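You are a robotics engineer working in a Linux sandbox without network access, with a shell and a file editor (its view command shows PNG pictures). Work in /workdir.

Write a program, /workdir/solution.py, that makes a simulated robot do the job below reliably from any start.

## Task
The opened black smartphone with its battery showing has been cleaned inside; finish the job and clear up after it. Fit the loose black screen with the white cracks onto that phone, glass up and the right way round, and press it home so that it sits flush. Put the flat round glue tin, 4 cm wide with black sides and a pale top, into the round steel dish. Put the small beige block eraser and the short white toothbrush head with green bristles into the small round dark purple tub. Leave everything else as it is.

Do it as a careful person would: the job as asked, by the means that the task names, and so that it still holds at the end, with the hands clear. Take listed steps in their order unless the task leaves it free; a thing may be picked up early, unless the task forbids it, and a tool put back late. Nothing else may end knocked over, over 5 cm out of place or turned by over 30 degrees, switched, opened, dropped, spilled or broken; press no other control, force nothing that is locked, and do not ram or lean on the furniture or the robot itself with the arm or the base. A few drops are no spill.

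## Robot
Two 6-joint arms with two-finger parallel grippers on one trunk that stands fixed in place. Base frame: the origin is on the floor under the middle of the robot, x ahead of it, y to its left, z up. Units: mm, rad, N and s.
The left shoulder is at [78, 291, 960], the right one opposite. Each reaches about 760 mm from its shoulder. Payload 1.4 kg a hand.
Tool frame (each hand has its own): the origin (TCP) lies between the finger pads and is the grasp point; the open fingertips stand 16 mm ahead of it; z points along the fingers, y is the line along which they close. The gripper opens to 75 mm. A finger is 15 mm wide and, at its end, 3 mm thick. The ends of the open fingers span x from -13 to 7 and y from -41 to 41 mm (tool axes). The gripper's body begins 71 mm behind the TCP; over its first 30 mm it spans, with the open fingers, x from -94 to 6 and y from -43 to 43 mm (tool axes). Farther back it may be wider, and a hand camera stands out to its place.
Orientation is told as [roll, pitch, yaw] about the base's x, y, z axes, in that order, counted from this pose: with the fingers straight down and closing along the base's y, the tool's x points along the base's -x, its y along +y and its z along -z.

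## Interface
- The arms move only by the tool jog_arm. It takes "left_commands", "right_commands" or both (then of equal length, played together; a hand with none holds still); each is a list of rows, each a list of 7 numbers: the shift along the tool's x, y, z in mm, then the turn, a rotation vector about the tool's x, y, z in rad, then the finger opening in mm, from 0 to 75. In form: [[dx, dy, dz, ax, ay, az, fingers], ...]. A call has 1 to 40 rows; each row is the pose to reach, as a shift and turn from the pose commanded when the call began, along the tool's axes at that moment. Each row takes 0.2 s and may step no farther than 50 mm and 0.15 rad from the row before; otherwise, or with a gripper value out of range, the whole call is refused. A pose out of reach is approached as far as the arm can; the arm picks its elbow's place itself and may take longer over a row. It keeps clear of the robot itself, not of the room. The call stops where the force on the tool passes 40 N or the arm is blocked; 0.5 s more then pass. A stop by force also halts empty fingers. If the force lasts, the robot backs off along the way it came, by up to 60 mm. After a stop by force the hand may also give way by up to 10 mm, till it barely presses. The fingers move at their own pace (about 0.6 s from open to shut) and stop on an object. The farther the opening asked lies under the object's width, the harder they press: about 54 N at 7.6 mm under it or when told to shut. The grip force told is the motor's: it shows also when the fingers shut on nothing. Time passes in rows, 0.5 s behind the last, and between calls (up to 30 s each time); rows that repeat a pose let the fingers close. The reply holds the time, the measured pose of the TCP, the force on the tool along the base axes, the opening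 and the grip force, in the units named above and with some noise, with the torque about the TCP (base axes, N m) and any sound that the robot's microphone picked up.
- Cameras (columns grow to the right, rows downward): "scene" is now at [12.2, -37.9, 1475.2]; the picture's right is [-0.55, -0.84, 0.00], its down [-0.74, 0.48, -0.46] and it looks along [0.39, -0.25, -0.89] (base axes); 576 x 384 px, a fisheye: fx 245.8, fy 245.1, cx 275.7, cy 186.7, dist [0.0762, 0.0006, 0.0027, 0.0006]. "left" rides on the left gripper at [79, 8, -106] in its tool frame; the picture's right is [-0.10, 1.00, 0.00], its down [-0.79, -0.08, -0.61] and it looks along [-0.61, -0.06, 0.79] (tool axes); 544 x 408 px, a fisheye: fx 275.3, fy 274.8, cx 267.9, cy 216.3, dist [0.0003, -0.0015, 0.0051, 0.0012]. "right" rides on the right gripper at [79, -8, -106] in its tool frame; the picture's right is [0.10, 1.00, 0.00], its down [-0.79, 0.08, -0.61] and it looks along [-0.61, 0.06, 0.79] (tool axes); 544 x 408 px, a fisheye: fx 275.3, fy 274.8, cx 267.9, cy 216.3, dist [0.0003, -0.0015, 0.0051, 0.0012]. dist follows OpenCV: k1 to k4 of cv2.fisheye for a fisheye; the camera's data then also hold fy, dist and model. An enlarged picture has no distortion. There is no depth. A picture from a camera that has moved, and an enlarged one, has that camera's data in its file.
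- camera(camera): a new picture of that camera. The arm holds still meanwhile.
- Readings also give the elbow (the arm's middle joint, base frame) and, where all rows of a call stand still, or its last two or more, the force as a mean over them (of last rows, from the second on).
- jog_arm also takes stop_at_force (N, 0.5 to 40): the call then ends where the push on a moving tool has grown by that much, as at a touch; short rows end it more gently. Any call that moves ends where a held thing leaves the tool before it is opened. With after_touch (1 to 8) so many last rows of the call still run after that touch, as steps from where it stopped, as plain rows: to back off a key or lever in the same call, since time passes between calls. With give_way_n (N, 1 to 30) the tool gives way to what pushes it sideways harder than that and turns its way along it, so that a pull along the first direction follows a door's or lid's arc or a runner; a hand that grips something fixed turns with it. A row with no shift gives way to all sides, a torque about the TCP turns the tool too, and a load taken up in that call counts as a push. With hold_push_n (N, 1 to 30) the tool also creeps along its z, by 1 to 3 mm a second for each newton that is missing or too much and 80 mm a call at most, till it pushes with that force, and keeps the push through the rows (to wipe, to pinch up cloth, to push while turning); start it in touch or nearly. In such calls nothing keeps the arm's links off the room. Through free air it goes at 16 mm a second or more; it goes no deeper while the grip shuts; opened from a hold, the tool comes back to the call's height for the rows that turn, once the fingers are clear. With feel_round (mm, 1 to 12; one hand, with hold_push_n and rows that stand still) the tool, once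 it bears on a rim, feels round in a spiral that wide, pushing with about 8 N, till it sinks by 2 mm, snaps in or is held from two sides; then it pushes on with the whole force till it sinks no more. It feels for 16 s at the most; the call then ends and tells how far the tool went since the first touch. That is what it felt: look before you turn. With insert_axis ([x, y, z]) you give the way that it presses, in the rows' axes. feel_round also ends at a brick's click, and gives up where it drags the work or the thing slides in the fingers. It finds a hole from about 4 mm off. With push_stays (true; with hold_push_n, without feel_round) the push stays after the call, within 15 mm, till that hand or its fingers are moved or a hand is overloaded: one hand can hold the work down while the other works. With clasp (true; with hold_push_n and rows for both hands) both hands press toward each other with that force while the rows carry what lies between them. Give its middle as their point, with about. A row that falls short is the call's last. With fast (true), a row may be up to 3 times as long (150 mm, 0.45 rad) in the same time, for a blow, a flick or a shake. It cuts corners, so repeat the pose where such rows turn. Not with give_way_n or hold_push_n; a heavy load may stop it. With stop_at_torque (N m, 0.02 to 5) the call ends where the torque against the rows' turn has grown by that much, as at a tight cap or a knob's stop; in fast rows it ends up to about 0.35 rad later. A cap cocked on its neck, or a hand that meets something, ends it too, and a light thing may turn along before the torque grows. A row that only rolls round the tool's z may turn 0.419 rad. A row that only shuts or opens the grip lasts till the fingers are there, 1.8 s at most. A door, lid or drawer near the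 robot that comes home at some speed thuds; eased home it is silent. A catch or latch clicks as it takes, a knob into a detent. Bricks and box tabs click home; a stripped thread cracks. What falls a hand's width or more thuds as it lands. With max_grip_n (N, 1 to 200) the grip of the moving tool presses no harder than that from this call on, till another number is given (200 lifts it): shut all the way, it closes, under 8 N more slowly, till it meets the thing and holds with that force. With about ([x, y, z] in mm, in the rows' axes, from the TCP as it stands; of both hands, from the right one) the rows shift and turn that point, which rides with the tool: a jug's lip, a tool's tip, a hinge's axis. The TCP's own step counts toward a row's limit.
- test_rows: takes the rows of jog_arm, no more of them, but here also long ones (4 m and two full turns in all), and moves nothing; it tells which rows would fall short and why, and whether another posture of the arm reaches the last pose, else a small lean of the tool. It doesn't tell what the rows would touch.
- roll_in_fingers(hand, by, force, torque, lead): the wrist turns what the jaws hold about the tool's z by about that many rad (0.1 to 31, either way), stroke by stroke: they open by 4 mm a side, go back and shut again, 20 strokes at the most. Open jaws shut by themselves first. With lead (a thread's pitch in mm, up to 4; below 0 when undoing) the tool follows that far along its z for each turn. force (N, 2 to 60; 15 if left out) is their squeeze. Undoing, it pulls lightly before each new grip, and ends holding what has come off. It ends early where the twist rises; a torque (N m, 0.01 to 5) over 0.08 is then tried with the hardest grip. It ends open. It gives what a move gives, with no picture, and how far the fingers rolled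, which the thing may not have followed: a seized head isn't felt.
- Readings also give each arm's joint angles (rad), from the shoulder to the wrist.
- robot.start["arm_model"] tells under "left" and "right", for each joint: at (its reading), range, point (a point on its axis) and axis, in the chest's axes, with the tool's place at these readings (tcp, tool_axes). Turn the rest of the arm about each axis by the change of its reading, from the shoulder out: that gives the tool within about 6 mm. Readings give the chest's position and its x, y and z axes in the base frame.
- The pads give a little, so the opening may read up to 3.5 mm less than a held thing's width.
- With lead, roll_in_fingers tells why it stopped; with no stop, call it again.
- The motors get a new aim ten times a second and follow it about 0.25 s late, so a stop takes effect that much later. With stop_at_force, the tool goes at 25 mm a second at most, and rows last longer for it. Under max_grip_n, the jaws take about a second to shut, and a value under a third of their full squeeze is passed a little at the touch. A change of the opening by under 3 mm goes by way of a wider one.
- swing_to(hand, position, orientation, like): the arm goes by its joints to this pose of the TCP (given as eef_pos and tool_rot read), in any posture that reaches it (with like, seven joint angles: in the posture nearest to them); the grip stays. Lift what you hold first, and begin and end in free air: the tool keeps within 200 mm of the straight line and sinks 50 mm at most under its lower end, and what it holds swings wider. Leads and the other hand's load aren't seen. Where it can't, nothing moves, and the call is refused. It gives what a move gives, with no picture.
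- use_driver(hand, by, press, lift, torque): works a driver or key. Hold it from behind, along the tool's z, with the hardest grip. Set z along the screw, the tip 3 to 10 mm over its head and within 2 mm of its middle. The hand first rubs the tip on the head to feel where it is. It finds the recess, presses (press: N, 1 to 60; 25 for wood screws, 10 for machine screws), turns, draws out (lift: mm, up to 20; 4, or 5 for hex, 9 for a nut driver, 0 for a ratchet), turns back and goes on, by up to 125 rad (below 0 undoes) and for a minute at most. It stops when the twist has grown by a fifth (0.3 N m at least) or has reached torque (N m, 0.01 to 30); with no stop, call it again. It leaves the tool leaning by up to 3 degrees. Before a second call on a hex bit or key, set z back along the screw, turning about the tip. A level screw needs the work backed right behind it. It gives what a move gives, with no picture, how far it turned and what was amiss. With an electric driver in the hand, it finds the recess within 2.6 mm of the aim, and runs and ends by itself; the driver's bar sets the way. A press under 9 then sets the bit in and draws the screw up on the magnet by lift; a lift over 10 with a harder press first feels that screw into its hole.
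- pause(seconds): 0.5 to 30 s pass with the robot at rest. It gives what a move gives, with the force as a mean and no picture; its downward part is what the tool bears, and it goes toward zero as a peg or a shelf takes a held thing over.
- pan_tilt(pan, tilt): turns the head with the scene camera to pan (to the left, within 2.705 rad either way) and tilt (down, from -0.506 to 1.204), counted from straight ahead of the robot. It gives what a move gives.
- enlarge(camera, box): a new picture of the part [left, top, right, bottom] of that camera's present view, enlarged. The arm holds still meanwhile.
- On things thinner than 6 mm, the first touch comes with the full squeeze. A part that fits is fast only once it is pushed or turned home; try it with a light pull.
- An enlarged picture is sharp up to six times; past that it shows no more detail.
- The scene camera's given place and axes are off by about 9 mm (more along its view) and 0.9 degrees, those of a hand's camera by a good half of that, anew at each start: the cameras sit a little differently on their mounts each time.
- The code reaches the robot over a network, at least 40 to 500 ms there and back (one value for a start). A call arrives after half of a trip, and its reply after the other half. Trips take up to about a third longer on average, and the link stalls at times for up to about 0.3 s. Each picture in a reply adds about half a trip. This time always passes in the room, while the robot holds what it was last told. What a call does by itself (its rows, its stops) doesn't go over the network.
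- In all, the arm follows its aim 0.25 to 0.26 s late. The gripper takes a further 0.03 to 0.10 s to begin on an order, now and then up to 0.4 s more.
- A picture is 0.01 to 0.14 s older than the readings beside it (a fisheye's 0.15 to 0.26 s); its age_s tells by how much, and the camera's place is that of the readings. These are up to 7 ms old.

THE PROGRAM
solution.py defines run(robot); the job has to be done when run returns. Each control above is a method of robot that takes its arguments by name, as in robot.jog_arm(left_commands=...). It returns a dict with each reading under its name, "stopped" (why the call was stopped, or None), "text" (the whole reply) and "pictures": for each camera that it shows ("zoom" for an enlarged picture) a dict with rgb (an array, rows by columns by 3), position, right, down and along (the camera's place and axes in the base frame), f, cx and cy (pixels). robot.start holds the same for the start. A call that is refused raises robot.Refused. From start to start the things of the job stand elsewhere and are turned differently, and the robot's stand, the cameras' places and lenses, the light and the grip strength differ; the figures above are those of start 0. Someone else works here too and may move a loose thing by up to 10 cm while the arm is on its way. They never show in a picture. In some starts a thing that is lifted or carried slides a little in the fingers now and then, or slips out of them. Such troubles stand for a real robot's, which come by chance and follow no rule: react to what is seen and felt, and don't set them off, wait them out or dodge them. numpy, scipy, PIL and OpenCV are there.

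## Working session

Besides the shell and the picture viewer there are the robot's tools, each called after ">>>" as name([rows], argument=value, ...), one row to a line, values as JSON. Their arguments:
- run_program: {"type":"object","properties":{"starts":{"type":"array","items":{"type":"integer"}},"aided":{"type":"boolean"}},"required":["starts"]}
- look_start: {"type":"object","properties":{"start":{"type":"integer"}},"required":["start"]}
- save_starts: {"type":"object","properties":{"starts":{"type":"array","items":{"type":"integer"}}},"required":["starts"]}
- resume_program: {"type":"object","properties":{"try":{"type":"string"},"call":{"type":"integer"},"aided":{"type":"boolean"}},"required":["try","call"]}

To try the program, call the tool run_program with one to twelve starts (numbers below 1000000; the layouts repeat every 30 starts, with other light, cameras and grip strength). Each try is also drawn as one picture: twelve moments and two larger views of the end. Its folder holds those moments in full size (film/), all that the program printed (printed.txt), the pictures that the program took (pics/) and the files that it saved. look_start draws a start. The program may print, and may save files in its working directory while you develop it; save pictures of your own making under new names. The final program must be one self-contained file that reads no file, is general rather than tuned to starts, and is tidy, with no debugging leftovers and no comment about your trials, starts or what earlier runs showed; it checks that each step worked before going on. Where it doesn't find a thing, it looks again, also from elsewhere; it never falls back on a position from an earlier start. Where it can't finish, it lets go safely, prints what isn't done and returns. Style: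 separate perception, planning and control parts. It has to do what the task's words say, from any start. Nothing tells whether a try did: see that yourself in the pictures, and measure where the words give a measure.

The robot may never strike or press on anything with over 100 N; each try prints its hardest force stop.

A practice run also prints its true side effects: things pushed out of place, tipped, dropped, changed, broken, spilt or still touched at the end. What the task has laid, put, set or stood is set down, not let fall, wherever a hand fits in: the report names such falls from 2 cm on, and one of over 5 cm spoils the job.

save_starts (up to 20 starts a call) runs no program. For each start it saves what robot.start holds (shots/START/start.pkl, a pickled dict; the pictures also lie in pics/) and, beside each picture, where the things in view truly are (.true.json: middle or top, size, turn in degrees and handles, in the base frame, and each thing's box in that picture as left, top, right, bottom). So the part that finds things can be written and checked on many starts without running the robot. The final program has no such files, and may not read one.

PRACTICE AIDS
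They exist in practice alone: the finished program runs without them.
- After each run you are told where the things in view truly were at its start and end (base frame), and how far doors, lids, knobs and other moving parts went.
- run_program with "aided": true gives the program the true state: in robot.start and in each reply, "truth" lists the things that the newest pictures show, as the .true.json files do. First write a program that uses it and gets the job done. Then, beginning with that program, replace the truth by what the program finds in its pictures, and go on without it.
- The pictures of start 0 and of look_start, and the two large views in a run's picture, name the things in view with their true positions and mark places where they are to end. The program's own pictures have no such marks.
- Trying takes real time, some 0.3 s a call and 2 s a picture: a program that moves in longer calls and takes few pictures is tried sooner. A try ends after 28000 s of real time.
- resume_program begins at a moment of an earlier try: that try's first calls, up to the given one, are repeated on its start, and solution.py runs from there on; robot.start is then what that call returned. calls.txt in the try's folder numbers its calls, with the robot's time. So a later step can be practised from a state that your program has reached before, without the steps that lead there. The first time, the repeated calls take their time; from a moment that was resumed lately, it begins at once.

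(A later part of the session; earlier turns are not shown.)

```bash
cd /workdir && cat parts/p4_find.py
```

```text
# ======================================================================
# Perception: finding the things of the job
# ======================================================================

PHONE_SIZE, PHONE_TOP = (157.8, 72.35), MAT + 7
SCREEN_SIZE, SCREEN_TOP = (155.8, 70.2), MAT + 3.3
TIN_WIDTH, TIN_LID, TIN_HEIGHT = 42.0, 38.5, 11.0
TUB_RADIUS, TUB_FLOOR, TUB_RIM = 33.0, MAT + 5, MAT + 34
DISH_RADIUS, DISH_FLOOR, DISH_RIM = 74.5, MAT + 21, MAT + 49
ERASER_WIDTH, ERASER_HEIGHT = 24.0, 9.0
BRUSH_LENGTH, BRUSH_NECK = 63.0, 7.0
HOLDERS = {"tin": "dish", "eraser": "tub", "brush": "tub"}
RADII = {"dish": DISH_RADIUS, "tub": TUB_RADIUS}
BLOCKS = {"tin": (TIN_WIDTH, TIN_HEIGHT), "eraser": (ERASER_WIDTH, ERASER_HEIGHT)}

SLABS = (SCREEN_SIZE, 9.0), (PHONE_SIZE, 10.0)
SLAB_OUTLINES = SCREEN_OUTLINE, PHONE_OUTLINE = [Outline.rectangle(*size, corner) for size, corner in SLABS]
SLIDING, TUMBLING = np.array([8, 8, 1e-3, 1e-5, 1e-5, 1e-5]), np.array([8, 8, 8, 0.2, 0.2, 1e-5])


def ramp(values, low, high):
    return np.clip((values - low) / (high - low), 0, 1).astype(np.float32)


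def disc_kernel(size):
    return cv2.getStructuringElement(cv2.MORPH_ELLIPSE, (size, size))


def colour_cast(views):
    """The colour of grey things and the brightness of the mat in some views."""
    pixels = np.vstack([view.rgb[::3, ::3][view.usable[::3, ::3] > 0] for view in views]).astype(float)
    high, low = pixels.max(axis=1), pixels.min(axis=1)
    grey = pixels[(high - low < 0.22 * high) & (high > 45) & (high < 240)]
    tint = np.median(grey / grey.mean(axis=1, keepdims=True), axis=0) if len(grey) > 200 else np.ones(3)
    mat = pixels[pixels[:, 0] < 0.55 * pixels[:, 1], 1]
    return tint * (np.percentile(mat, 65) if len(mat) > 200 else 150.0)


class Tones(Plan):
    """A plan that tells, from 0 to 1, how much each spot looks like each material."""

    def __init__(self, views, centre, half, z, grain):
        super().__init__(views, centre, half, z, grain)
        rgb = self.rgb / colour_cast(views).astype(np.float32)
        red, green, blue = np.moveaxis(rgb / (rgb.max(axis=2, keepdims=True) + 0.12), 2, 0)
        self.value = rgb.mean(axis=2).astype(np.float32)
        self.bench = ramp(blue - red, 0.2, 0.38)
        self.dark = ramp(self.value, 0.55, 0.35)
        self.pale = ramp(self.value, 0.65, 0.9) * ramp(blue - red, 0.25, 0.12)
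        self.purple = ramp((red + blue) / 2 - green, 0.02, 0.07) * self.dark
        self.green = ramp(green - np.maximum(red, blue), 0.01, 0.09)
        self.orange = ramp(red - blue, 0.25, 0.4) * ramp(red - green, 0.08, 0.18)
        yellow = (red + green) / 2 - blue
        self.beige = (ramp(yellow, 0.02, 0.06) * ramp(yellow, 0.34, 0.24) * ramp(np.abs(red - green), 0.13, 0.07)
                      * ramp(self.value, 0.25, 0.4))
        self.glare = ramp(self.rgb[..., 1], 220, 240) * (1 - self.bench)
        fine, coarse = (cv2.GaussianBlur(np.log(self.value + 0.15), (0, 0), blur / grain) for blur in (0.6, 1.8))
        self.busy = ramp(np.abs(fine - coarse), 0.02, 0.06)

    def mean(self, tone, shape, frame):
        """The mean of a tone over a shape that lies at a pose."""
        local = apply(inverse(frame), self.points)
        inside = shape(local[..., 0], local[..., 1]) & self.seen
        return float(tone[inside].mean()) if inside.any() else 0.0

    def search(self, parts, size, yaws=(0.0,), count=1):
        """The poses at which most of each (tone, shape) part shows that tone, best first, with their scores."""
        steps = np.arange(-int(size / self.grain), int(size / self.grain) + 1) * self.grain
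        x, y = np.meshgrid(steps, steps)
        seen = self.seen.astype(np.float32)
        tones = [tone * seen + 0.4 * (1 - seen) for tone, _ in parts]
        best, best_yaw = np.zeros(seen.shape, np.float32), np.zeros(seen.shape)
        for yaw in yaws:
            score = 1.0
            for tone, (_, shape) in zip(tones, parts):
                kernel = shape(x * np.cos(yaw) + y * np.sin(yaw), y * np.cos(yaw) - x * np.sin(yaw)).astype(np.float32)
                score = score * cv2.filter2D(tone, -1, kernel / kernel.sum(), borderType=cv2.BORDER_REPLICATE)
            best_yaw[score > best] = yaw
            best = np.maximum(best, score)
        found = []
        for _ in range(count):
            v, u = np.unravel_index(np.argmax(best), best.shape)
            found.append((level(*self.places((u, v)), best_yaw[v, u]), float(best[v, u])))
            cv2.circle(best, (int(u), int(v)), int(0.4 * size / self.grain), 0, -1)
        return found


def ring(inner, outer):
    return lambda x, y: (np.hypot(x, y) >= inner) & (np.hypot(x, y) <= outer)


def arc(inner, outer, quarter):
    return lambda x, y: ring(inner, outer)(x, y) & (np.abs(wrap(np.arctan2(y, x) - quarter * np.pi / 2)) <= np.pi / 4)


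def patch(back, front, right, left):
    return lambda x, y: (x >= back) & (x <= front) & (y >= right) & (y <= left)


def border(size, inner, outer):
    """A band along the edge of a rectangle with round corners; distances count outward."""
    def shape(x, y):
        distance = box_distance(x, y, size[0] - 18, size[1] - 18) - 9
        return (distance >= inner) & (distance <= outer)
    return shape


def box_distance(x, y, length, width):
    x, y = np.abs(x) - length / 2, np.abs(y) - width / 2
    return np.hypot(np.maximum(x, 0), np.maximum(y, 0)) + np.minimum(np.maximum(x, y), 0)


def corners(frame, size):
    return apply(frame, [(a * size[0] / 2, b * size[1] / 2, 0) for a in (-1, 1) for b in (-1, 1)])


def laid_flat(frame, z):
    return level(*frame[:2, 3], z, yaw_of(frame))


def slab_kind(views, frame):
    """Tells the opened phone from the cracked screen, and turns the pose so that x points to its top end."""
    tones = Tones(views, frame[:3, 3], 90, frame[2, 3], 0.6)
    if tones.mean(tones.bench, border(SCREEN_SIZE, -5, -2), frame) > 0.22:
        return None, frame
    flipped = frame @ level(0, 0, 0, np.pi)
    left, right = (tones.mean(tones.busy, patch(-62, 62, 6, 28), f) for f in (frame, flipped))
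    if min(left, right) > 0.3:
        low, high = (tones.mean(tones.orange, patch(-75, -50, -32, 32), f) for f in (frame, flipped))
        return "phone" if max(low, high) > 0.02 else None, frame if low > high else flipped
    cracked = max(left, right) > max(0.1, 6 * min(left, right))
    return "screen" if cracked else None, frame if left > right else flipped


def far_sides(outline, frame, views):
    """The part of a phone's outline whose side wall is turned away from the cameras."""
    eye = apply(inverse(frame), views[0].pose[:3, 3])
    return outline.where(outline.outward @ eye < 0.25 * eye[2])


def find_slabs(views, centre, half, height_error=2.0, least_share=0.7):
    """The opened phone and the cracked screen, by name, as far as they show."""
    tones = Tones(views, centre, half, PHONE_TOP - 2, 1.5)
    parts = [(1 - tones.bench, border(SCREEN_SIZE, -4, 0)), (1 - tones.bench, border(SCREEN_SIZE, -40, -4)),
             (tones.bench, border(SCREEN_SIZE, 1, 5))]
    found = {}
    for frame, score in tones.search(parts, 92, np.radians(np.arange(0, 180, 3)), 5):
        kind, frame = slab_kind(views, frame)
        if kind is None or kind in found or score < 0.35:
            continue
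        outline = far_sides(PHONE_OUTLINE if kind == "phone" else SCREEN_OUTLINE, frame, views)
        frame, share = fit_outline([(view, outline) for view in views], frame,
                                   np.array([5, 5, height_error, 0.004, 0.004, 0.05]), (6, 3, 1.5, 1.5), cyanness)
        KEEP('slab', kind, score, share)  #dbg
        if share > least_share:
            found[kind] = frame
    return found


def levelled_pose(views, centre, half):
    """The pose of the views' camera, set right in height and lean by the phone or screen, whose sizes are known."""
    for name, top in (("phone", PHONE_TOP), ("screen", SCREEN_TOP)):
        for error in (8, -14, 30):
            lowered = [view.counted_from(level(0, 0, error)) for view in views]
            slab = find_slabs(lowered, centre, half, 12, 0.87).get(name)
            if slab is not None:
                return laid_flat(slab, top) @ inverse(slab) @ lowered[0].pose
    return views[0].pose


def find_screen_on(views, phone):
    """The screen's rough pose where it covers some of the phone, or None."""
    tones = Tones(views, phone[:3, 3], 190, PHONE_TOP + 1, 1.5)
    under = border(PHONE_SIZE, -np.inf, 2)(*np.moveaxis(apply(inverse(phone), tones.points), 2, 0)[:2])
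    parts = [(1 - tones.bench, border(SCREEN_SIZE, -4, 0)), (1 - tones.bench, border(SCREEN_SIZE, -40, -4)),
             (np.maximum(tones.bench, 0.9 * under).astype(np.float32), border(SCREEN_SIZE, 1, 5))]
    for frame, score in tones.search(parts, 92, np.radians(np.arange(0, 180, 3)), 4):
        kind, frame = slab_kind(views, frame)
        if kind == "screen" and score > 0.35:
            return frame
    return None


def beyond(frame, slab, eye, rays):
    """How far rays from an eye pass outside of the top face of the screen or the phone."""
    (length, width), corner = slab
    eye, rays = apply(inverse(frame), eye), rays @ frame[:3, :3]
    x, y, _ = (eye - rays * eye[2] / rays[:, 2:]).T
    return box_distance(x, y, length - 2 * corner, width - 2 * corner) - corner


def fit_pair(views, frames, spreads, reaches):
    """Fits the poses of the screen and the phone to their joint silhouette, in views from one place.

    Returns the two poses, and for each the share of its own part of the silhouette that was found;
    that share is nought if its ends are missing.
    """
    change, eye = np.zeros(12), views[0].pose[:3, 3]
    moved = lambda twelve: [frames[0] @ step(twelve[:6]), frames[1] @ step(twelve[6:])]
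    gaps = lambda twelve, rays: np.array([beyond(frame, slab, eye, rays) for frame, slab in zip(moved(twelve), SLABS)])
    for reach in reaches:
        edges = [(view, find_edges(view, outline, frame, reach, cyanness))
                 for frame, outline in zip(moved(change), SLAB_OUTLINES) for view in views]
        rays = np.vstack([view.rays(edge.pixels) @ view.pose[:3, :3].T for view, edge in edges])
        scale, noise, seen, found = (np.concatenate([getattr(edge, name) for _, edge in edges])
                                     for name in ("scale", "noise", "seen", "found"))
        if found.sum() < 12:
            return frames, [0.0, 0.0]
        weight = (scale / noise)[found]
        change = robust_fit(lambda x: gaps(x, rays[found]).min(axis=0) * weight, change, np.ravel(spreads))
    owner = np.repeat([0, 1], [len(views) * len(outline.points) for outline in SLAB_OUTLINES])
    expected = np.vstack([apply(frame, outline.points) - eye
                          for frame, outline in zip(moved(change), SLAB_OUTLINES) for _ in views])
    exposed = seen & (gaps(change, expected).max(axis=0) > 0.3) & (gaps(change, expected).min(axis=0) > -0.01)
    agrees = found & (np.abs(gaps(change, rays).min(axis=0)) * scale < 1.5)
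    at_end = np.concatenate([np.abs(outline.outward[:, 0]) > 0.9 for outline in SLAB_OUTLINES for _ in views])
    share = lambda part: np.sum(agrees & part) / max(part.sum(), 12)
    parts = [exposed & (owner == i) for i in (0, 1)]
    return moved(change), [share(part) * ((part & at_end).sum() < 20 or share(part & at_end) > 0.3) for part in parts]


def lid_search(views, centre, half, z):
    """The best level pose for the tin's lid, a pale disc in a dark ring; its score; and the edges of pale blobs."""
    tones = Tones(views, centre, half, z, 0.8)
    brightest = cv2.dilate(cv2.GaussianBlur(tones.value, (0, 0), 0.8), np.ones((9, 9)))
    shade = ramp(1 - tones.value / (brightest + 0.01), 0.15, 0.4)
    lid = ramp(tones.value, 0.5, 0.75) * (1 - tones.bench) * (1 - shade)
    parts = [(lid, ring(0, 13)), (lid, ring(14, 18))] + [(shade, arc(19.7, 21.1, k)) for k in range(4)]
    blobs = cv2.morphologyEx((lid > 0.5).astype(np.uint8), cv2.MORPH_OPEN, disc_kernel(15))
    edges = [tones.places(edge[::3, 0]) for edge in cv2.findContours(blobs, cv2.RETR_LIST, cv2.CHAIN_APPROX_NONE)[0]
             if 450 < cv2.contourArea(edge) * tones.grain ** 2 < 2400]
    return *tones.search(parts, 24)[0], edges


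def disc_behind(eye, points, radius):
    """The pose of the disc whose edge, seen from an eye, passes through some points."""
    start = pose(None, points.mean(axis=0))
    slab = (2 * radius, 2 * radius), radius
    change = robust_fit(lambda six: 2 * beyond(start @ step(six), slab, eye, points - eye), np.zeros(6), TUMBLING)
    return start @ step(change)


def find_lid(views, centre, half, z):
    """The tin's lid, at the height z unless it is clearly slanted or raised."""
    eye, found = views[0].pose[:3, 3], []
    level_lid, _, edges = lid_search(views, centre, half, z)
    lid = [(view, Outline.ellipse(TIN_LID, TIN_LID, 64)) for view in views]
    for frame in [level_lid] + [disc_behind(eye, edge, TIN_LID / 2 - 0.4) for edge in edges]:
        frame = fit_outline(lid, frame, TUMBLING, (3, 1.5, 1), lambda colours: -brightness(colours))[0]
        found.append((frame, lid_search([view.counted_from(frame) for view in views], (0, 0), 30, 0)[1]))
    frame, score = max(found, key=lambda option: option[1])
    if np.linalg.norm(frame[2, :2]) < 0.1:
        frame = pose(None, frame[:3, 3])
    lowest = z + TIN_WIDTH / 2 * np.linalg.norm(frame[2, :2])
    if frame[2, 3] < lowest + 0.035 * np.linalg.norm(frame[:3, 3] - eye):
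        frame = slid(frame, eye, lowest)
    return frame, score


def find_underside(views, centre, half, z):
    """The bottom of a tin that lies upside down: a plain disc with an edge all round."""
    tones = Tones(views, centre, half, z, 0.8)
    fine = cv2.GaussianBlur(np.log(tones.rgb + 20), (0, 0), 0.7)
    edge = ramp(cv2.morphologyEx(fine, cv2.MORPH_GRADIENT, disc_kernel(3)).max(axis=2), 0.07, 0.18)
    plain = (1 - edge) * (1 - tones.bench)
    parts = [(plain, ring(0, 14)), (plain, ring(16, 18.5))] + [(edge, arc(20.4, 21.6, k)) for k in range(4)]
    return tones.search(parts, 24)[0]


def find_tub(views, centre, half, z):
    """The middle of the tub's rim."""
    tones = Tones(views, centre, half, z, 1.0)
    parts = [(tones.purple, ring(29, 32.5)), (1 - tones.purple, ring(33.5, 37)), (1 - tones.bench, ring(0, 29))]
    frame, score = tones.search(parts, 40)[0]
    rim = far_sides(Outline.ellipse(2 * TUB_RADIUS, 2 * TUB_RADIUS), frame, views)
    return fit_outline([(view, rim) for view in views], frame, SLIDING, (7, 3, 1.5), cyanness)[0], score


def find_dish(views, centre, half, z):
    """The middle of the dish's rim, which may reach far beyond the searched area."""
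    tones = Tones(views, centre, np.add(half, 60), z, 1.0)
    steel = 1 - tones.bench
    parts = [(steel, ring(DISH_RADIUS - 7, DISH_RADIUS - 1)), (steel, ring(0, DISH_RADIUS - 7)),
             (1 - steel, ring(DISH_RADIUS + 1, DISH_RADIUS + 6)), (tones.busy, ring(DISH_RADIUS - 2, DISH_RADIUS + 1))]
    return tones.search(parts, DISH_RADIUS + 8)[0]


def find_eraser(views, centre, half, z):
    """The middle of the eraser's top: a beige blob that ends on all sides; near a known place it may be washed out."""
    tones = Tones(views, centre, half, z, 0.8)
    beige = np.maximum(tones.beige, tones.glare) if np.max(half) < 50 else tones.beige
    disc = disc_kernel(13)
    solid = cv2.morphologyEx(cv2.GaussianBlur(beige, (0, 0), 0.8), cv2.MORPH_OPEN, disc)
    parts = [(solid, ring(0, 6)), (solid, ring(6, 10)), (0.5 + 0.5 * tones.bench, ring(15, 22))]
    frame, score = tones.search(parts + [(1 - solid, arc(17, 21, k)) for k in range(4)], 24)[0]
    lit = ramp(tones.value / (tones.mean(tones.value, ring(0, 5), frame) + 0.01), 0.65, 0.8)
    top = cv2.morphologyEx(np.minimum(solid, cv2.GaussianBlur(lit, (0, 0), 1.0)), cv2.MORPH_OPEN, disc)
    points = tones.points
    for _ in range(3):
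        weight = (ramp(top, 0.2, 0.5) + 1e-6) * (np.linalg.norm(points - frame[:3, 3], axis=-1) < 17)
        frame = pose(None, np.tensordot(weight, points, 2) / weight.sum())
    KEEP('etop', np.dstack([tones.rgb, 255 * top]) if np.max(half) < 100 else None)  #dbg
    return frame, score


def find_eraser_on_edge(views, centre, half, z):
    """An eraser that stands on its edge, whose lit top is a beige bar; the pose lies at the usual height z."""
    tones = Tones(views, centre, half, MAT + ERASER_WIDTH, 0.8)
    brightest = cv2.dilate(cv2.GaussianBlur(tones.value * (tones.beige > 0.5), (0, 0), 1.0), np.ones((15, 15)))
    lit = tones.beige * ramp(tones.value / (brightest + 0.01), 0.6, 0.8)
    ends = lambda x, y: patch(15, 20, -4, 4)(np.abs(x), y)
    parts = [(lit, patch(-8, 8, -3.5, 0)), (lit, patch(-8, 8, 0, 3.5)), (1 - lit, patch(-10, 10, 5.5, 9)),
             (1 - lit, patch(-10, 10, -9, -5.5)), (1 - lit, ends), (tones.bench, ring(15, 22))]
    frame, score = tones.search(parts, 24, np.radians(np.arange(0, 180, 10)))[0]
    return level(*frame[:2, 3], z), score


def brush_search(views, centre, half, z, parts_in):
    """The middle of the brush, by the parts that parts_in(tones) lists; x runs from the neck's end to the bristles."""
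    yaws = np.radians(np.arange(0, 360, 10))
    for grain in (1.2, 0.5):
        tones = Tones(views, centre, half, z, grain)
        frame, score = tones.search(parts_in(tones), 38, yaws)[0]
        centre, half, yaws = frame[:3, 3], 45, yaw_of(frame) + np.radians(np.arange(-8, 9, 2))
    return frame, score


def beside_neck(x, y):
    return patch(-27, -2, 4.5, 8)(x, np.abs(y))


def find_brush(views, centre, half, z):
    """A brush with its bristles up."""
    return brush_search(views, centre, half, z, lambda tones: [
        (tones.pale, patch(-27, 3, -2.8, 2.8)), (1 - tones.pale, beside_neck),
        (tones.green, patch(9, 28, -6.5, 6.5)), (1 - tones.pale, patch(-35, -30, -3, 3))])


def find_brush_by_neck(views, centre, half, z):
    """A brush that has rolled over, by its neck and the green ring at that end."""
    return brush_search(views, centre, half, z, lambda tones: [
        (tones.pale, patch(-25, 3, -2.8, 2.8)), (tones.bench, beside_neck),
        (np.maximum(1 - tones.bench, tones.green), patch(9, 28, -4, 4)),
        (cv2.dilate(tones.green, disc_kernel(2 * round(2 / tones.grain) + 1)), patch(-32, -28, -3, 3))])


# For each thing: its finder, its usual height and the least score; and the same for a thing that has fallen over.
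FINDERS = {"tin": (find_lid, MAT + TIN_HEIGHT, 0.3), "eraser": (find_eraser, MAT + ERASER_HEIGHT, 0.3),
           "brush": (find_brush, MAT + BRUSH_NECK / 2, 0.35), "tub": (find_tub, TUB_RIM, 0.25),
           "dish": (find_dish, DISH_RIM, 0.21)}
FALLEN_FINDERS = {"tin": (find_underside, 0.2), "eraser": (find_eraser_on_edge, 0.5),
                  "brush": (find_brush_by_neck, 0.6)}


def find(name, views, centre, half, z=None, may_stand=lambda frame: True, may_have_fallen=lambda frame: True):
    """The pose of a thing within half of centre, or None; z is the height to expect, if not its usual one.

    A faint likeness counts only where may_stand allows, and that of a fallen thing where may_have_fallen does.
    """
    finder, usual, least = FINDERS[name]
    z = usual if z is None else z
    frame, score = finder(views, centre, half, z)
    KEEP('find', name, frame, score)  #dbg
    if score > least + 0.15:
        return frame
    if name in FALLEN_FINDERS:
        finder, sure = FALLEN_FINDERS[name]
        fallen, fallen_score = finder(views, centre, half, z)
        KEEP('find', 'fallen_' + name, fallen, fallen_score)  #dbg
        if fallen_score > sure and may_have_fallen(fallen):
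            return fallen
    return frame if score > least and may_stand(frame) else None


def triangulate(frame, eye, other, other_eye, noise):
    """Sets a sighting's height right by another one; noise is its error along the thing, across it and in height.

    Returns the new pose, and by how many times their error the two sightings still differ.
    """
    slope, other_slope = ((f[:3, 3] - e) / (f[2, 3] - e[2]) for f, e in ((frame, eye), (other, other_eye)))
    shift = slid(other, other_eye, frame[2, 3])[:3, 3] - frame[:3, 3]
    parallax, gap = ((frame[:3, :3].T @ v)[:2] / noise[:2] for v in (slope - other_slope, shift))
    rise = np.clip(parallax @ gap / (parallax @ parallax + noise[2] ** -2), -3, 16)
    return slid(frame, eye, frame[2, 3] + rise), float(np.linalg.norm(gap - rise * parallax))


def bare(view, frame, radius):
    """The share of a disc round a pose that shows nothing but the mat."""
    tones = Tones([view], frame[:3, 3], radius + 4, frame[2, 3], 1.0)
    SAY('bare', round(tones.mean(tones.bench, ring(0, radius), frame), 2))  #dbg
    return tones.mean(tones.bench, ring(0, radius), frame)


def shows_brush_back(tones, tub):
    """Whether the white back of a brush shows in the tub; unlike the sheen on its floor, the neck has sharp edges."""
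    slope = cv2.morphologyEx(tones.value, cv2.MORPH_GRADIENT, disc_kernel(3)) / (tones.value + 0.4)
    edge = cv2.dilate(ramp(slope, 0.15, 0.3), disc_kernel(3))
    white = tones.pale * (np.linalg.norm(tones.points - tub[:3, 3], axis=-1) < TUB_RADIUS)
    parts = [(white, patch(-14, 0, -2, 2)), (white, patch(3, 14, -3, 3)), (white, patch(14, 24, -3, 3)),
             (edge, patch(-14, 0, 3, 4)), (edge, patch(-14, 0, -4, -3))]
    KEEP('find', 'back', None, tones.search(parts, 30, np.radians(np.arange(0, 360, 8)))[0][1])  #dbg
    return tones.search(parts, 30, np.radians(np.arange(0, 360, 8)))[0][1] > 0.33


def shows_inside(views, name, holder):
    """Whether a thing shows inside the dish or the tub whose rim is at the pose holder."""
    if name == "tin":
        tin = find("tin", views, holder[:3, 3], DISH_RADIUS + 15, DISH_FLOOR + TIN_HEIGHT)
        return tin is not None and apart(slid(tin, views[0].pose[:3, 3], holder[2, 3]), holder) < DISH_RADIUS - 5
    tones = Tones(views, holder[:3, 3], TUB_RADIUS + 4, holder[2, 3], 0.6)
    tone, least = (tones.beige, 0.03) if name == "eraser" else (tones.green * ramp(tones.value, 0.15, 0.3), 0.01)
    share = tones.mean(cv2.morphologyEx(tone, cv2.MORPH_OPEN, np.ones((3, 3))), ring(0, TUB_RADIUS - 2), holder)
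    KEEP('find', 'in_' + name, None, 10 * share)  #dbg
    return share > least or name == "brush" and shows_brush_back(tones, holder)


class Survey:
    """What the head's overview pictures, and any later looks from elsewhere, show of the bench."""

    CENTRE, HALF = (510, 0), (250, 330)

    def __init__(self, views, first=None):
        """first holds the colours and the things of the first survey, unless this is the first."""
        self.map = BenchMap(views, self.CENTRE, self.HALF)
        self.tones = Tones(views, self.CENTRE, self.HALF, CLUTTER, 1.0)
        self.things, self.eyes, self.stowed = {}, {}, set()
        self.first_colours, self.first_things = first or (self.tones.rgb, self.things)
        self.changes = np.abs(self.tones.rgb - self.first_colours).max(axis=2) > 40
        self.add(views)

    def has_changed(self, frame):
        """Whether the bench looks different at a pose than it did in the first survey."""
        SAY('changed', round(self.tones.mean(self.changes, ring(0, 12), frame), 2))  #dbg
        return self.tones.mean(self.changes, ring(0, 12), frame) > 0.12

    def _find(self, name, views):
        """Seeks a thing all over the bench; it can only have come to a new place if that place has changed."""
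        def may_stand(frame):
            return apart(frame, self.first_things.get(name, frame)) < 15 or self.has_changed(frame)

        return find(name, views, self.CENTRE, self.HALF, may_stand=may_stand, may_have_fallen=self.has_changed)

    def add(self, views):
        """Seeks the things that have not been found yet in views from one place."""
        self.newest = views
        eye, slabs = views[0].pose[:3, 3], find_slabs(views, self.CENTRE, self.HALF)
        levels = {"phone": PHONE_TOP, "screen": SCREEN_TOP if "phone" in slabs else PHONE_TOP + 2}
        found = {name: slid(frame, eye, levels[name]) for name, frame in slabs.items()}
        found.update({name: self._find(name, views) for name in FINDERS if name not in self.things})
        for name, frame in found.items():
            if frame is not None and name not in self.things:
                self.things[name], self.eyes[name] = frame, eye
        self.stowed |= {name for name, holder in HOLDERS.items()
                        if holder in self.things and shows_inside(views, name, self.things[holder])}

    def lies_outside(self, name):
        """Whether a thing has been found on the bench, clear of its holder."""
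        holder = HOLDERS[name]
        if name in self.stowed or not {name, holder} <= set(self.things):
            return False
        rim = self.things[holder]
        return apart(slid(self.things[name], self.eyes[name], rim[2, 3]), rim) > RADII[holder] - 5

    def perch(self, name):
        """The pose on its holder's rim at which a thing would look as it does and keep its balance, or None."""
        if name not in BLOCKS or name not in self.things:
            return None
        (width, height), rim = BLOCKS[name], self.things[HOLDERS[name]]
        frame = slid(self.things[name], self.eyes[name], rim[2, 3] + height)
        return frame if -width / 4 - 1 < apart(frame, rim) - RADII[HOLDERS[name]] < 3 else None
```

```bash
cd /workdir && cat parts/p5_arm.py parts/p6_plan.py
```

```text
# ======================================================================
# Planning: the arm's reach
# ======================================================================

def damped_step(jacobian, miss, damping):
    return np.linalg.solve(jacobian.T @ jacobian + damping * np.eye(6), jacobian.T @ miss)


class Arm:
    """Kinematics of one arm, from the model that the robot gives at the start."""

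    SHOULDER, ELBOW = 1, 2

    def __init__(self, start, side):
        model = start["arm_model"][side]
        self.used = [i for i, (low, high) in enumerate(model["range"]) if high > low]
        chest = pose(Rotation.from_matrix(np.array(start["chest axes"]).T).as_matrix(), start["chest position"])
        self.at = np.array(model["at"])[self.used]
        self.limits = np.array(model["range"])[self.used]
        self.points = apply(chest, np.array(model["point"])[self.used])
        axes = np.array(model["axis"])[self.used] @ chest[:3, :3].T
        self.axes = axes / np.linalg.norm(axes, axis=1, keepdims=True)
        self.tool = chest @ pose(Rotation.from_matrix(np.array(model["tool_axes"]).T).as_matrix(), model["tcp"])

    def adjusted(self, offsets, frame):
        """The arm with joints that read off by offsets, in a shifted frame; its elbow never stretches out."""
        arm = copy.copy(self)
        arm.at, arm.tool = self.at - offsets, frame @ self.tool
        arm.points, arm.axes = apply(frame, self.points), self.axes @ frame[:3, :3].T
        arm.limits = self.limits.copy()
        arm.limits[self.ELBOW, 0] = 0.42
        return arm

    def _chain(self, joints):
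        rotation, shift, axes, points = np.eye(3), np.zeros(3), [], []
        for axis, point, angle in zip(self.axes, self.points, joints - self.at):
            axes.append(rotation @ axis)
            points.append(rotation @ point + shift)
            rotation = rotation @ turn(axis * angle)
            shift = points[-1] - rotation @ point
        return pose(rotation, shift) @ self.tool, np.array(axes), np.array(points)

    def forward(self, joints):
        return self._chain(joints)[0]

    def jacobian(self, joints, lever):
        """The tool's pose, and how it shifts and turns (times lever) with each joint."""
        frame, axes, points = self._chain(joints)
        return frame, np.vstack([np.cross(axes, frame[:3, 3] - points).T, lever * axes.T])

    def solve(self, goal, seed=None, lever=200):
        """Joint angles for a tool pose, and how far they fall short of it in mm; a turn counts times lever."""
        if seed is None:
            away = goal[:3, 3] - self.points[0]
            seed = [np.arctan2(away[1], away[0]) * self.axes[0, 2], 0.7, 1.3, 1.0, np.pi / 2, 0.0]
        joints, short = np.array(seed, float), np.inf
        for _ in range(40):
            frame, jacobian = self.jacobian(joints, lever)
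            miss = np.r_[goal[:3, 3] - frame[:3, 3], lever * turn_vector(goal[:3, :3] @ frame[:3, :3].T)]
            short, before = np.linalg.norm(miss), short
            if short < 0.005 or abs(before - short) < 1e-3 * short:
                break
            change = damped_step(jacobian, miss, 16)
            stuck = np.where(change < 0, joints <= self.limits[:, 0], joints >= self.limits[:, 1])
            if stuck.any():
                change = damped_step(jacobian * ~stuck, miss, 16)
            joints = np.clip(joints + change * 0.4 / max(np.abs(change).max(), 0.4), *self.limits.T)
        return joints, short

    def margins(self, goal):
        """How far each joint stays from its ends at a pose, in rad; below 0 if the pose is out of reach."""
        joints, short = self.solve(goal)
        return np.minimum(joints - self.limits[:, 0], self.limits[:, 1] - joints) if short < 0.5 else np.full(6, -1.0)


class Calibration:
    """Learns from sightings of the tool how an arm's readings and the map are off."""

    MIDDLE = pose(None, (500, 0, MAT))
    SPREAD = np.array([0.012, 0.012, 0.006, 0.06, 0.04, 0.05, 18, 12, 8, 0.008, 0.015, 0.008])
    NOISE = np.array([1.3, 1.3, 1.0, 0.005, 0.005, 0.005])

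    def __init__(self, nominal):
        self.nominal, self.fixes, self.errors = nominal, [], np.zeros(12)
        self.arm = self._arm(self.errors)

    def _arm(self, errors):
        return self.nominal.adjusted(errors[:6], self.MIDDLE @ step(errors[6:]) @ inverse(self.MIDDLE))

    def _misses(self, errors):
        arm, misses = self._arm(errors), [errors / self.SPREAD]
        for joints, tool in self.fixes:
            frame = arm.forward(joints)
            misses.append(np.r_[tool[:3, 3] - frame[:3, 3], turn_vector(tool[:3, :3] @ frame[:3, :3].T)] / self.NOISE)
        return np.concatenate(misses)

    def add(self, joints, tool):
        self.fixes.append((joints, tool))
        self.errors = least_squares(self._misses, self.errors, x_scale=self.SPREAD, loss="soft_l1", f_scale=2.5).x
        self.arm = self._arm(self.errors)


# ======================================================================
# Planning: grips, releases and ways that keep clear of things
# ======================================================================

TOE, CAMERA = np.array([6.0, 0.0, 16.0]), np.array([79.0, 0.0, -106.0])


def grid(xs, ys, zs):
    return np.stack(np.meshgrid(xs, ys, zs), axis=-1).reshape(-1, 3)


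def gripper_points(opening, margin=0.0):
    """Points on the fingers, with a margin at their backs, and on the gripper's body and camera, in the tool's axes."""
    depths = np.array([16, 13, 10, 6, 2, -3, -8, -13, -19, -26, -35, -45])
    back = np.interp(-depths, [-z for _, z in FINGER_BACK], [x for x, _ in FINGER_BACK]) - margin
    thick = np.interp(-depths, [-z for _, z in FINGER_SIDE], [y for y, _ in FINGER_SIDE])
    parts = [grid([-94, -45, 6], [-43, 0, 43], [-71]), grid([66, 92], [-22, 0, 22], [-93, -119]),
             grid([25, 45], [-15, 15], [-95])]
    for side, x, y in itertools.product((1, -1), (FINGER_FRONT, (back + FINGER_FRONT) / 2, back), (0, thick)):
        parts.append(np.stack(np.broadcast_arrays(x, side * (opening / 2 + y), depths), axis=1))
    return np.vstack(parts)


class Obstacles:
    """What stands on the bench, as upright solids: a distance in the plan and a height for each."""

    def __init__(self, survey, without):
        self.solids = {}
        for name, frame in survey.things.items():
            if name != without:
                self.put(name, frame)
        self.tones = survey.tones
        clutter = self.tones.bench < 0.5
        if without in survey.things:
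            clutter &= self._shape(without, survey.things[without])(self.tones.points) > 4
        clutter = cv2.morphologyEx(clutter.astype(np.uint8), cv2.MORPH_OPEN, np.ones((3, 3)))
        self.free = cv2.distanceTransform(1 - clutter, cv2.DIST_L2, 3) * self.tones.grain

    def put(self, name, frame):
        top = {"phone": 2, "screen": 1, "brush": 10, "eraser": 6, "dish": 4}.get(name, 1)
        self.solids[name] = self._shape(name, frame), frame[2, 3] + top

    @staticmethod
    def _shape(name, frame):
        def outside(points):
            x, y, _ = np.moveaxis(apply(inverse(frame), points), -1, 0)
            if name in ("phone", "screen"):
                return box_distance(x, y, *PHONE_SIZE)
            if name == "brush":
                return np.minimum(box_distance(x, y, BRUSH_LENGTH, BRUSH_NECK), box_distance(x - 18, y, 30, 14))
            middle, half = {"tin": (0, TIN_WIDTH / 2), "eraser": (0, 15), "tub": (TUB_RADIUS, 3),
                            "dish": (DISH_RADIUS - 5, 6)}[name]
            return np.abs(np.hypot(x, y) - middle) - half
        return outside

    @staticmethod
    def _gap(beside, above):
        return np.hypot(np.maximum(beside, 0), np.maximum(above, 0)) + np.minimum(np.maximum(beside, above), 0)

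    def clearance(self, points):
        """The least distance of points from the known things; the last axis but one lists the points."""
        gaps = [self._gap(shape(points), points[..., 2] - top).min(axis=-1) for shape, top in self.solids.values()]
        return np.min(gaps, axis=0) if gaps else np.full(points.shape[:-2], 50.0)

    def clutter_clearance(self, points):
        """The least distance of points from the small things that lie about, taken to be low."""
        u, v = self.tones.cells(points).T
        beside = map_coordinates(self.free, [v, u], order=1, mode="nearest")
        return float(self._gap(beside, points[:, 2] - MAT - 6).min())

    def lift(self, points):
        """How far points have to be raised to pass over everything; the soft arm may hang low, more so far out."""
        lowest = points[:, 2] - 8 - 0.025 * np.hypot(points[:, 0], points[:, 1])
        needs = [np.max((top - lowest)[shape(points) < 14], initial=0) for shape, top in self.solids.values()]
        return max([MAT - lowest.min(), 0] + needs)

    def way(self, start, goal, points):
        """Poses that carry points, given in the tool's axes, low over the bench from start to goal.

        The arm cuts corners, so each climb ends two steps ahead of what it has to clear.
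        """
        count = int(distance(start, goal) / 12) + 2
        climb = max(goal[2, 3] - start[2, 3], 0)
        frames = [between(start, raised(goal, -climb), part) for part in np.linspace(0, 1, count)]
        needs = np.array([self.lift(apply(frame, points)) for frame in frames])
        needs[-1] = max(needs[-1], climb)
        steps = np.maximum(np.abs(np.subtract.outer(np.arange(count), np.arange(count))) - 2, 0)
        return [raised(frame, lift) for frame, lift in zip(frames, np.max(needs - 8 * steps, axis=1))]


@dataclass
class Item:
    """A small thing to put away. Its places count from the pose that its finder gives."""

    name: str
    body: np.ndarray      # points on its surface
    width: float          # across the grip
    least: float          # across the narrowest grip that holds it
    opening: float        # of the fingers on their way down
    depth: float          # of the fingertips below its pose
    holds: tuple          # where along its x it may be gripped
    dip: float            # how far its far end is lowered to go into the holder
    span: float           # how far from its expected place a hand's camera seeks it
    noise: tuple          # the finder's error along it, across it and in height

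    @property
    def holder(self):
        return HOLDERS[self.name]


def drum(width, height):
    return np.vstack([Outline.ellipse(width, width, 16).points - [0, 0, z] for z in (0, height)])


BRUSH_BODY = np.vstack([grid(np.linspace(-31, 3, 8), [-3.5, 3.5], [-3.5, 3.5]), grid([7, 19, 31], [-6, 6], [-3.5, 9])])
ITEMS = [
    Item("tin", drum(TIN_WIDTH, TIN_HEIGHT), width=TIN_WIDTH, least=TIN_WIDTH, opening=55, depth=8.5,
         holds=(0,), dip=0.0, span=55, noise=(0.8, 0.8, 0.4)),
    Item("eraser", drum(ERASER_WIDTH + 3, ERASER_HEIGHT), width=ERASER_WIDTH, least=ERASER_HEIGHT, opening=33,
         depth=5.0, holds=(-3.5,), dip=0.0, span=30, noise=(0.5, 0.5, 4.0)),
    Item("brush", BRUSH_BODY, width=BRUSH_NECK, least=BRUSH_NECK, opening=18, depth=3.5,
         holds=(-2, -7, -16), dip=0.62, span=55, noise=(2.5, 0.5, 4.0)),
]
HOLDER_DEPTHS = {"dish": DISH_RIM - DISH_FLOOR, "tub": TUB_RIM - TUB_FLOOR}
SPARE_OPENING = 9.0


@dataclass
class Transfer:
    """How one arm takes an item and sets it into its holder; the poses count from those things' places."""

    side: str
    place: np.ndarray
    deeper: float
    hold: float
    grip_yaw: float
    grip_tilt: float
    release: np.ndarray
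    merit: float


def grip_pose(item, frame, hold, yaw, tilt):
    """The tool's pose for a grip; yaw counts from the item's own, and the tool leans with a slanted item."""
    _, aside, up = turn([0, 0, -yaw_of(frame) - yaw]) @ frame[:3, 2]
    rotation = pointing(yaw_of(frame) + yaw, tilt, np.arctan2(-aside, up))
    overhang = (item.opening - item.width) / 2 + 3
    return raised(pose(rotation, apply(frame, [hold, 0, -item.depth]) - rotation @ TOE), overhang * abs(aside))


def look_height(tilt):
    """How far above a grip the hand hovers so that its camera looks down steeply enough."""
    ahead, _, height = pointing(0, tilt) @ (CAMERA - TOE)
    return max(26.0, 0.72 * abs(ahead) - height)


def outward(arm, frame):
    """The heading from an arm's shoulder to a pose."""
    away = frame[:3, 3] - arm.points[0]
    return float(np.arctan2(away[1], away[0]))


def reach_merit(arm, goal):
    """Rates a pose and the way up from it by the joints' margins; a nearly straight arm moves unsteadily."""
    margins = np.minimum(arm.margins(goal), arm.margins(raised(goal, 60)) + 0.05)
    if margins.min() < 0.07:
        return -np.inf
    return min(margins.min(), 0.25) / 0.25 - (max(0.36 - margins[Arm.ELBOW], 0) / 0.16) ** 2


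def best_grip(arm, item, frame, tilt, obstacles):
    """(merit, hold, yaw) of the best grip at a tilt."""
    ahead = outward(arm, frame) - yaw_of(frame)
    yaws = (0, np.pi) if item.dip else ahead + np.linspace(-1.2, 1.2, 13)
    fingers, options = gripper_points(item.opening, 8.0), []
    for hold, yaw in itertools.product(item.holds, yaws):
        goal = grip_pose(item, frame, hold, yaw, tilt)
        points = apply(goal, fingers)
        clear = obstacles.clearance(points)
        camera = apply(raised(goal, look_height(tilt)), CAMERA)
        sight_lines = np.linspace(camera, apply(frame, item.body[item.body[:, 2] >= 0]), 14)[:-2]
        merit = (min(clear, 12) / 6 + min(obstacles.clutter_clearance(points), 5) / 5 - 0.6 * abs(wrap(yaw - ahead))
                 - 0.8 * (1 - np.cos(yaw + yaw_of(frame))) - 4 * abs(goal[2, 1]) - (hold / 13) ** 4
                 + min(obstacles.clearance(sight_lines.reshape(-1, 3)), 10) / 3)
        options.append((merit - (max(6 - clear, 0) / 2.5) ** 2 if clear > -3 else -np.inf, hold, yaw))
    reachable = [(merit + reach_merit(arm, grip_pose(item, frame, hold, yaw, tilt)), hold, yaw)
                 for merit, hold, yaw in sorted(options, reverse=True)[:6] if merit > -np.inf]
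    return max(reachable, default=(-np.inf, 0, 0))


def best_release(arm, item, in_tool, holder, obstacles):
    """(merit, tool pose) of the best way to set down an item that has the pose in_tool in the tool's axes."""
    held, tilt = apply(in_tool, item.body), np.arctan2(-in_tool[0, 2], -in_tool[2, 2])
    points = np.vstack([gripper_points(item.width + SPARE_OPENING), held])
    span = 22 if item.holder == "dish" else 12
    changes = (0, 0.12) if item.dip else (0, 0.15, -0.15, 0.3, -0.3, 0.45)
    best = (-np.inf, None)
    for turned, change in itertools.product((0, -0.4, 0.4), changes):
        yaw = outward(arm, holder) + turned
        rotation = pointing(yaw, tilt - item.dip + change)
        floor = holder[2, 3] - HOLDER_DEPTHS[item.holder] - (held @ rotation.T)[:, 2].min()
        offsets = grid(np.linspace(-span, span, 13), [0], [1.0, 4.0, 8.0, 12.0])
        middle = rotation @ (held.max(axis=0) + held.min(axis=0)) / 2
        places = np.r_[(holder[:3, 3] - middle)[:2], floor] + offsets @ turn([0, 0, yaw]).T
        clear = obstacles.clearance(places[:, None] + points @ rotation.T)
        wanted = -15 if item.holder == "dish" else 0
        merits = np.minimum(clear, 6) / 2 - offsets[:, 2] / 6 - np.abs(offsets[:, 0] - wanted) / 40
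        choice = np.argmax(merits)
        merit = merits[choice] - 5 * change ** 2 - abs(turned) - 4 * max(item.dip - tilt - 0.15, 0)
        if clear[choice] > 0.5 and merit + 1 > best[0]:
            goal = pose(rotation, places[choice])
            best = max(best, (merit + reach_merit(arm, goal), goal), key=lambda option: option[0])
    return best


def plan_transfer(arms, item, survey, obstacles, failed):
    """The best way to put an item away with either arm, or None.

    Ways like those that failed at the same place count less, and the fingers go deeper after them.
    """
    frame, holder = survey.things[item.name], survey.things[item.holder]
    failed = [plan for plan in failed if apart(plan.place, frame) < 10]
    deeper, plans = min(len(failed), 2), []
    for (side, arm), tilt in itertools.product(arms.items(), (0.2, 0.35, 0.5, 0.6, 0.7, 0.78)):
        merit, hold, yaw = best_grip(arm, item, frame, tilt, obstacles)
        if merit > -np.inf:
            in_tool = inverse(grip_pose(item, frame, hold, yaw, tilt)) @ frame
            more, release = best_release(arm, item, in_tool, holder, obstacles)
            if more > -np.inf:
                merit += more - tilt - sum(plan.side == side and abs(plan.grip_tilt - tilt) < 0.05 for plan in failed)
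                plans.append(Transfer(side, frame, deeper, hold, yaw, tilt, inverse(holder) @ release, merit))
    return max(plans, key=lambda plan: plan.merit, default=None)


def over(frame, height, along=0.0, tilt=0.0):
    """The tool's pose with its fingertips at a height over a phone or screen, closing across it."""
    rotation = pointing(0, tilt)
    return frame @ pose(rotation, np.array([along, 0, height]) - rotation @ [6 * np.sign(tilt), 0, 16])


def plan_fitting(arms, screen, phone):
    """(side, end, tilt) for taking the screen to the phone; end turns their poses to the gripper's heading."""
    plans = []
    for tilt in (0.0, 0.2, 0.4):
        for (side, arm), yaw in itertools.product(arms.items(), (0, np.pi)):
            end = level(0, 0, 0, yaw)
            merit = min(reach_merit(arm, over(frame @ end, 0, tilt=tilt)) for frame in (screen, phone))
            if merit > -np.inf:
                ease = min(arm.margins(over(phone @ end, 0, tilt=tilt)).min(), 1)
                plans.append((merit + 0.1 * ease - 3 * tilt, (side, end, tilt)))
    return max(plans, key=lambda plan: plan[0], default=(0, None))[1]


def resting(screen, phone):
    """The pose in which the screen lies at its place in the plan: on the mat, on the phone, or leaning on it."""
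    flat = laid_flat(screen, 0)
    points = grid(np.linspace(-75, 75, 51), np.linspace(-33, 33, 34), [0])
    on_phone = box_distance(*apply(inverse(phone) @ flat, points).T[:2], *PHONE_SIZE) < 0
    floor = np.where(on_phone, PHONE_TOP + 2, SCREEN_TOP)
    ahead, aside, height = linprog([0, 0, 1], -(points + [0, 0, 1]), -floor, bounds=(None, None)).x
    return flat @ pose(turn([aside, -ahead, 0]), (0, 0, height))


def lookouts(arm):
    """Poses high over the bench from which a hand's camera sees much of it."""
    side = np.sign(arm.points[0, 1])
    places = [pose(None, (x, side * y, MAT + 170)) for x, y in ((400, 140), (340, 40), (430, 250))]
    return [pose(pointing(0.6 * outward(arm, place)), place[:3, 3]) for place in places]
```

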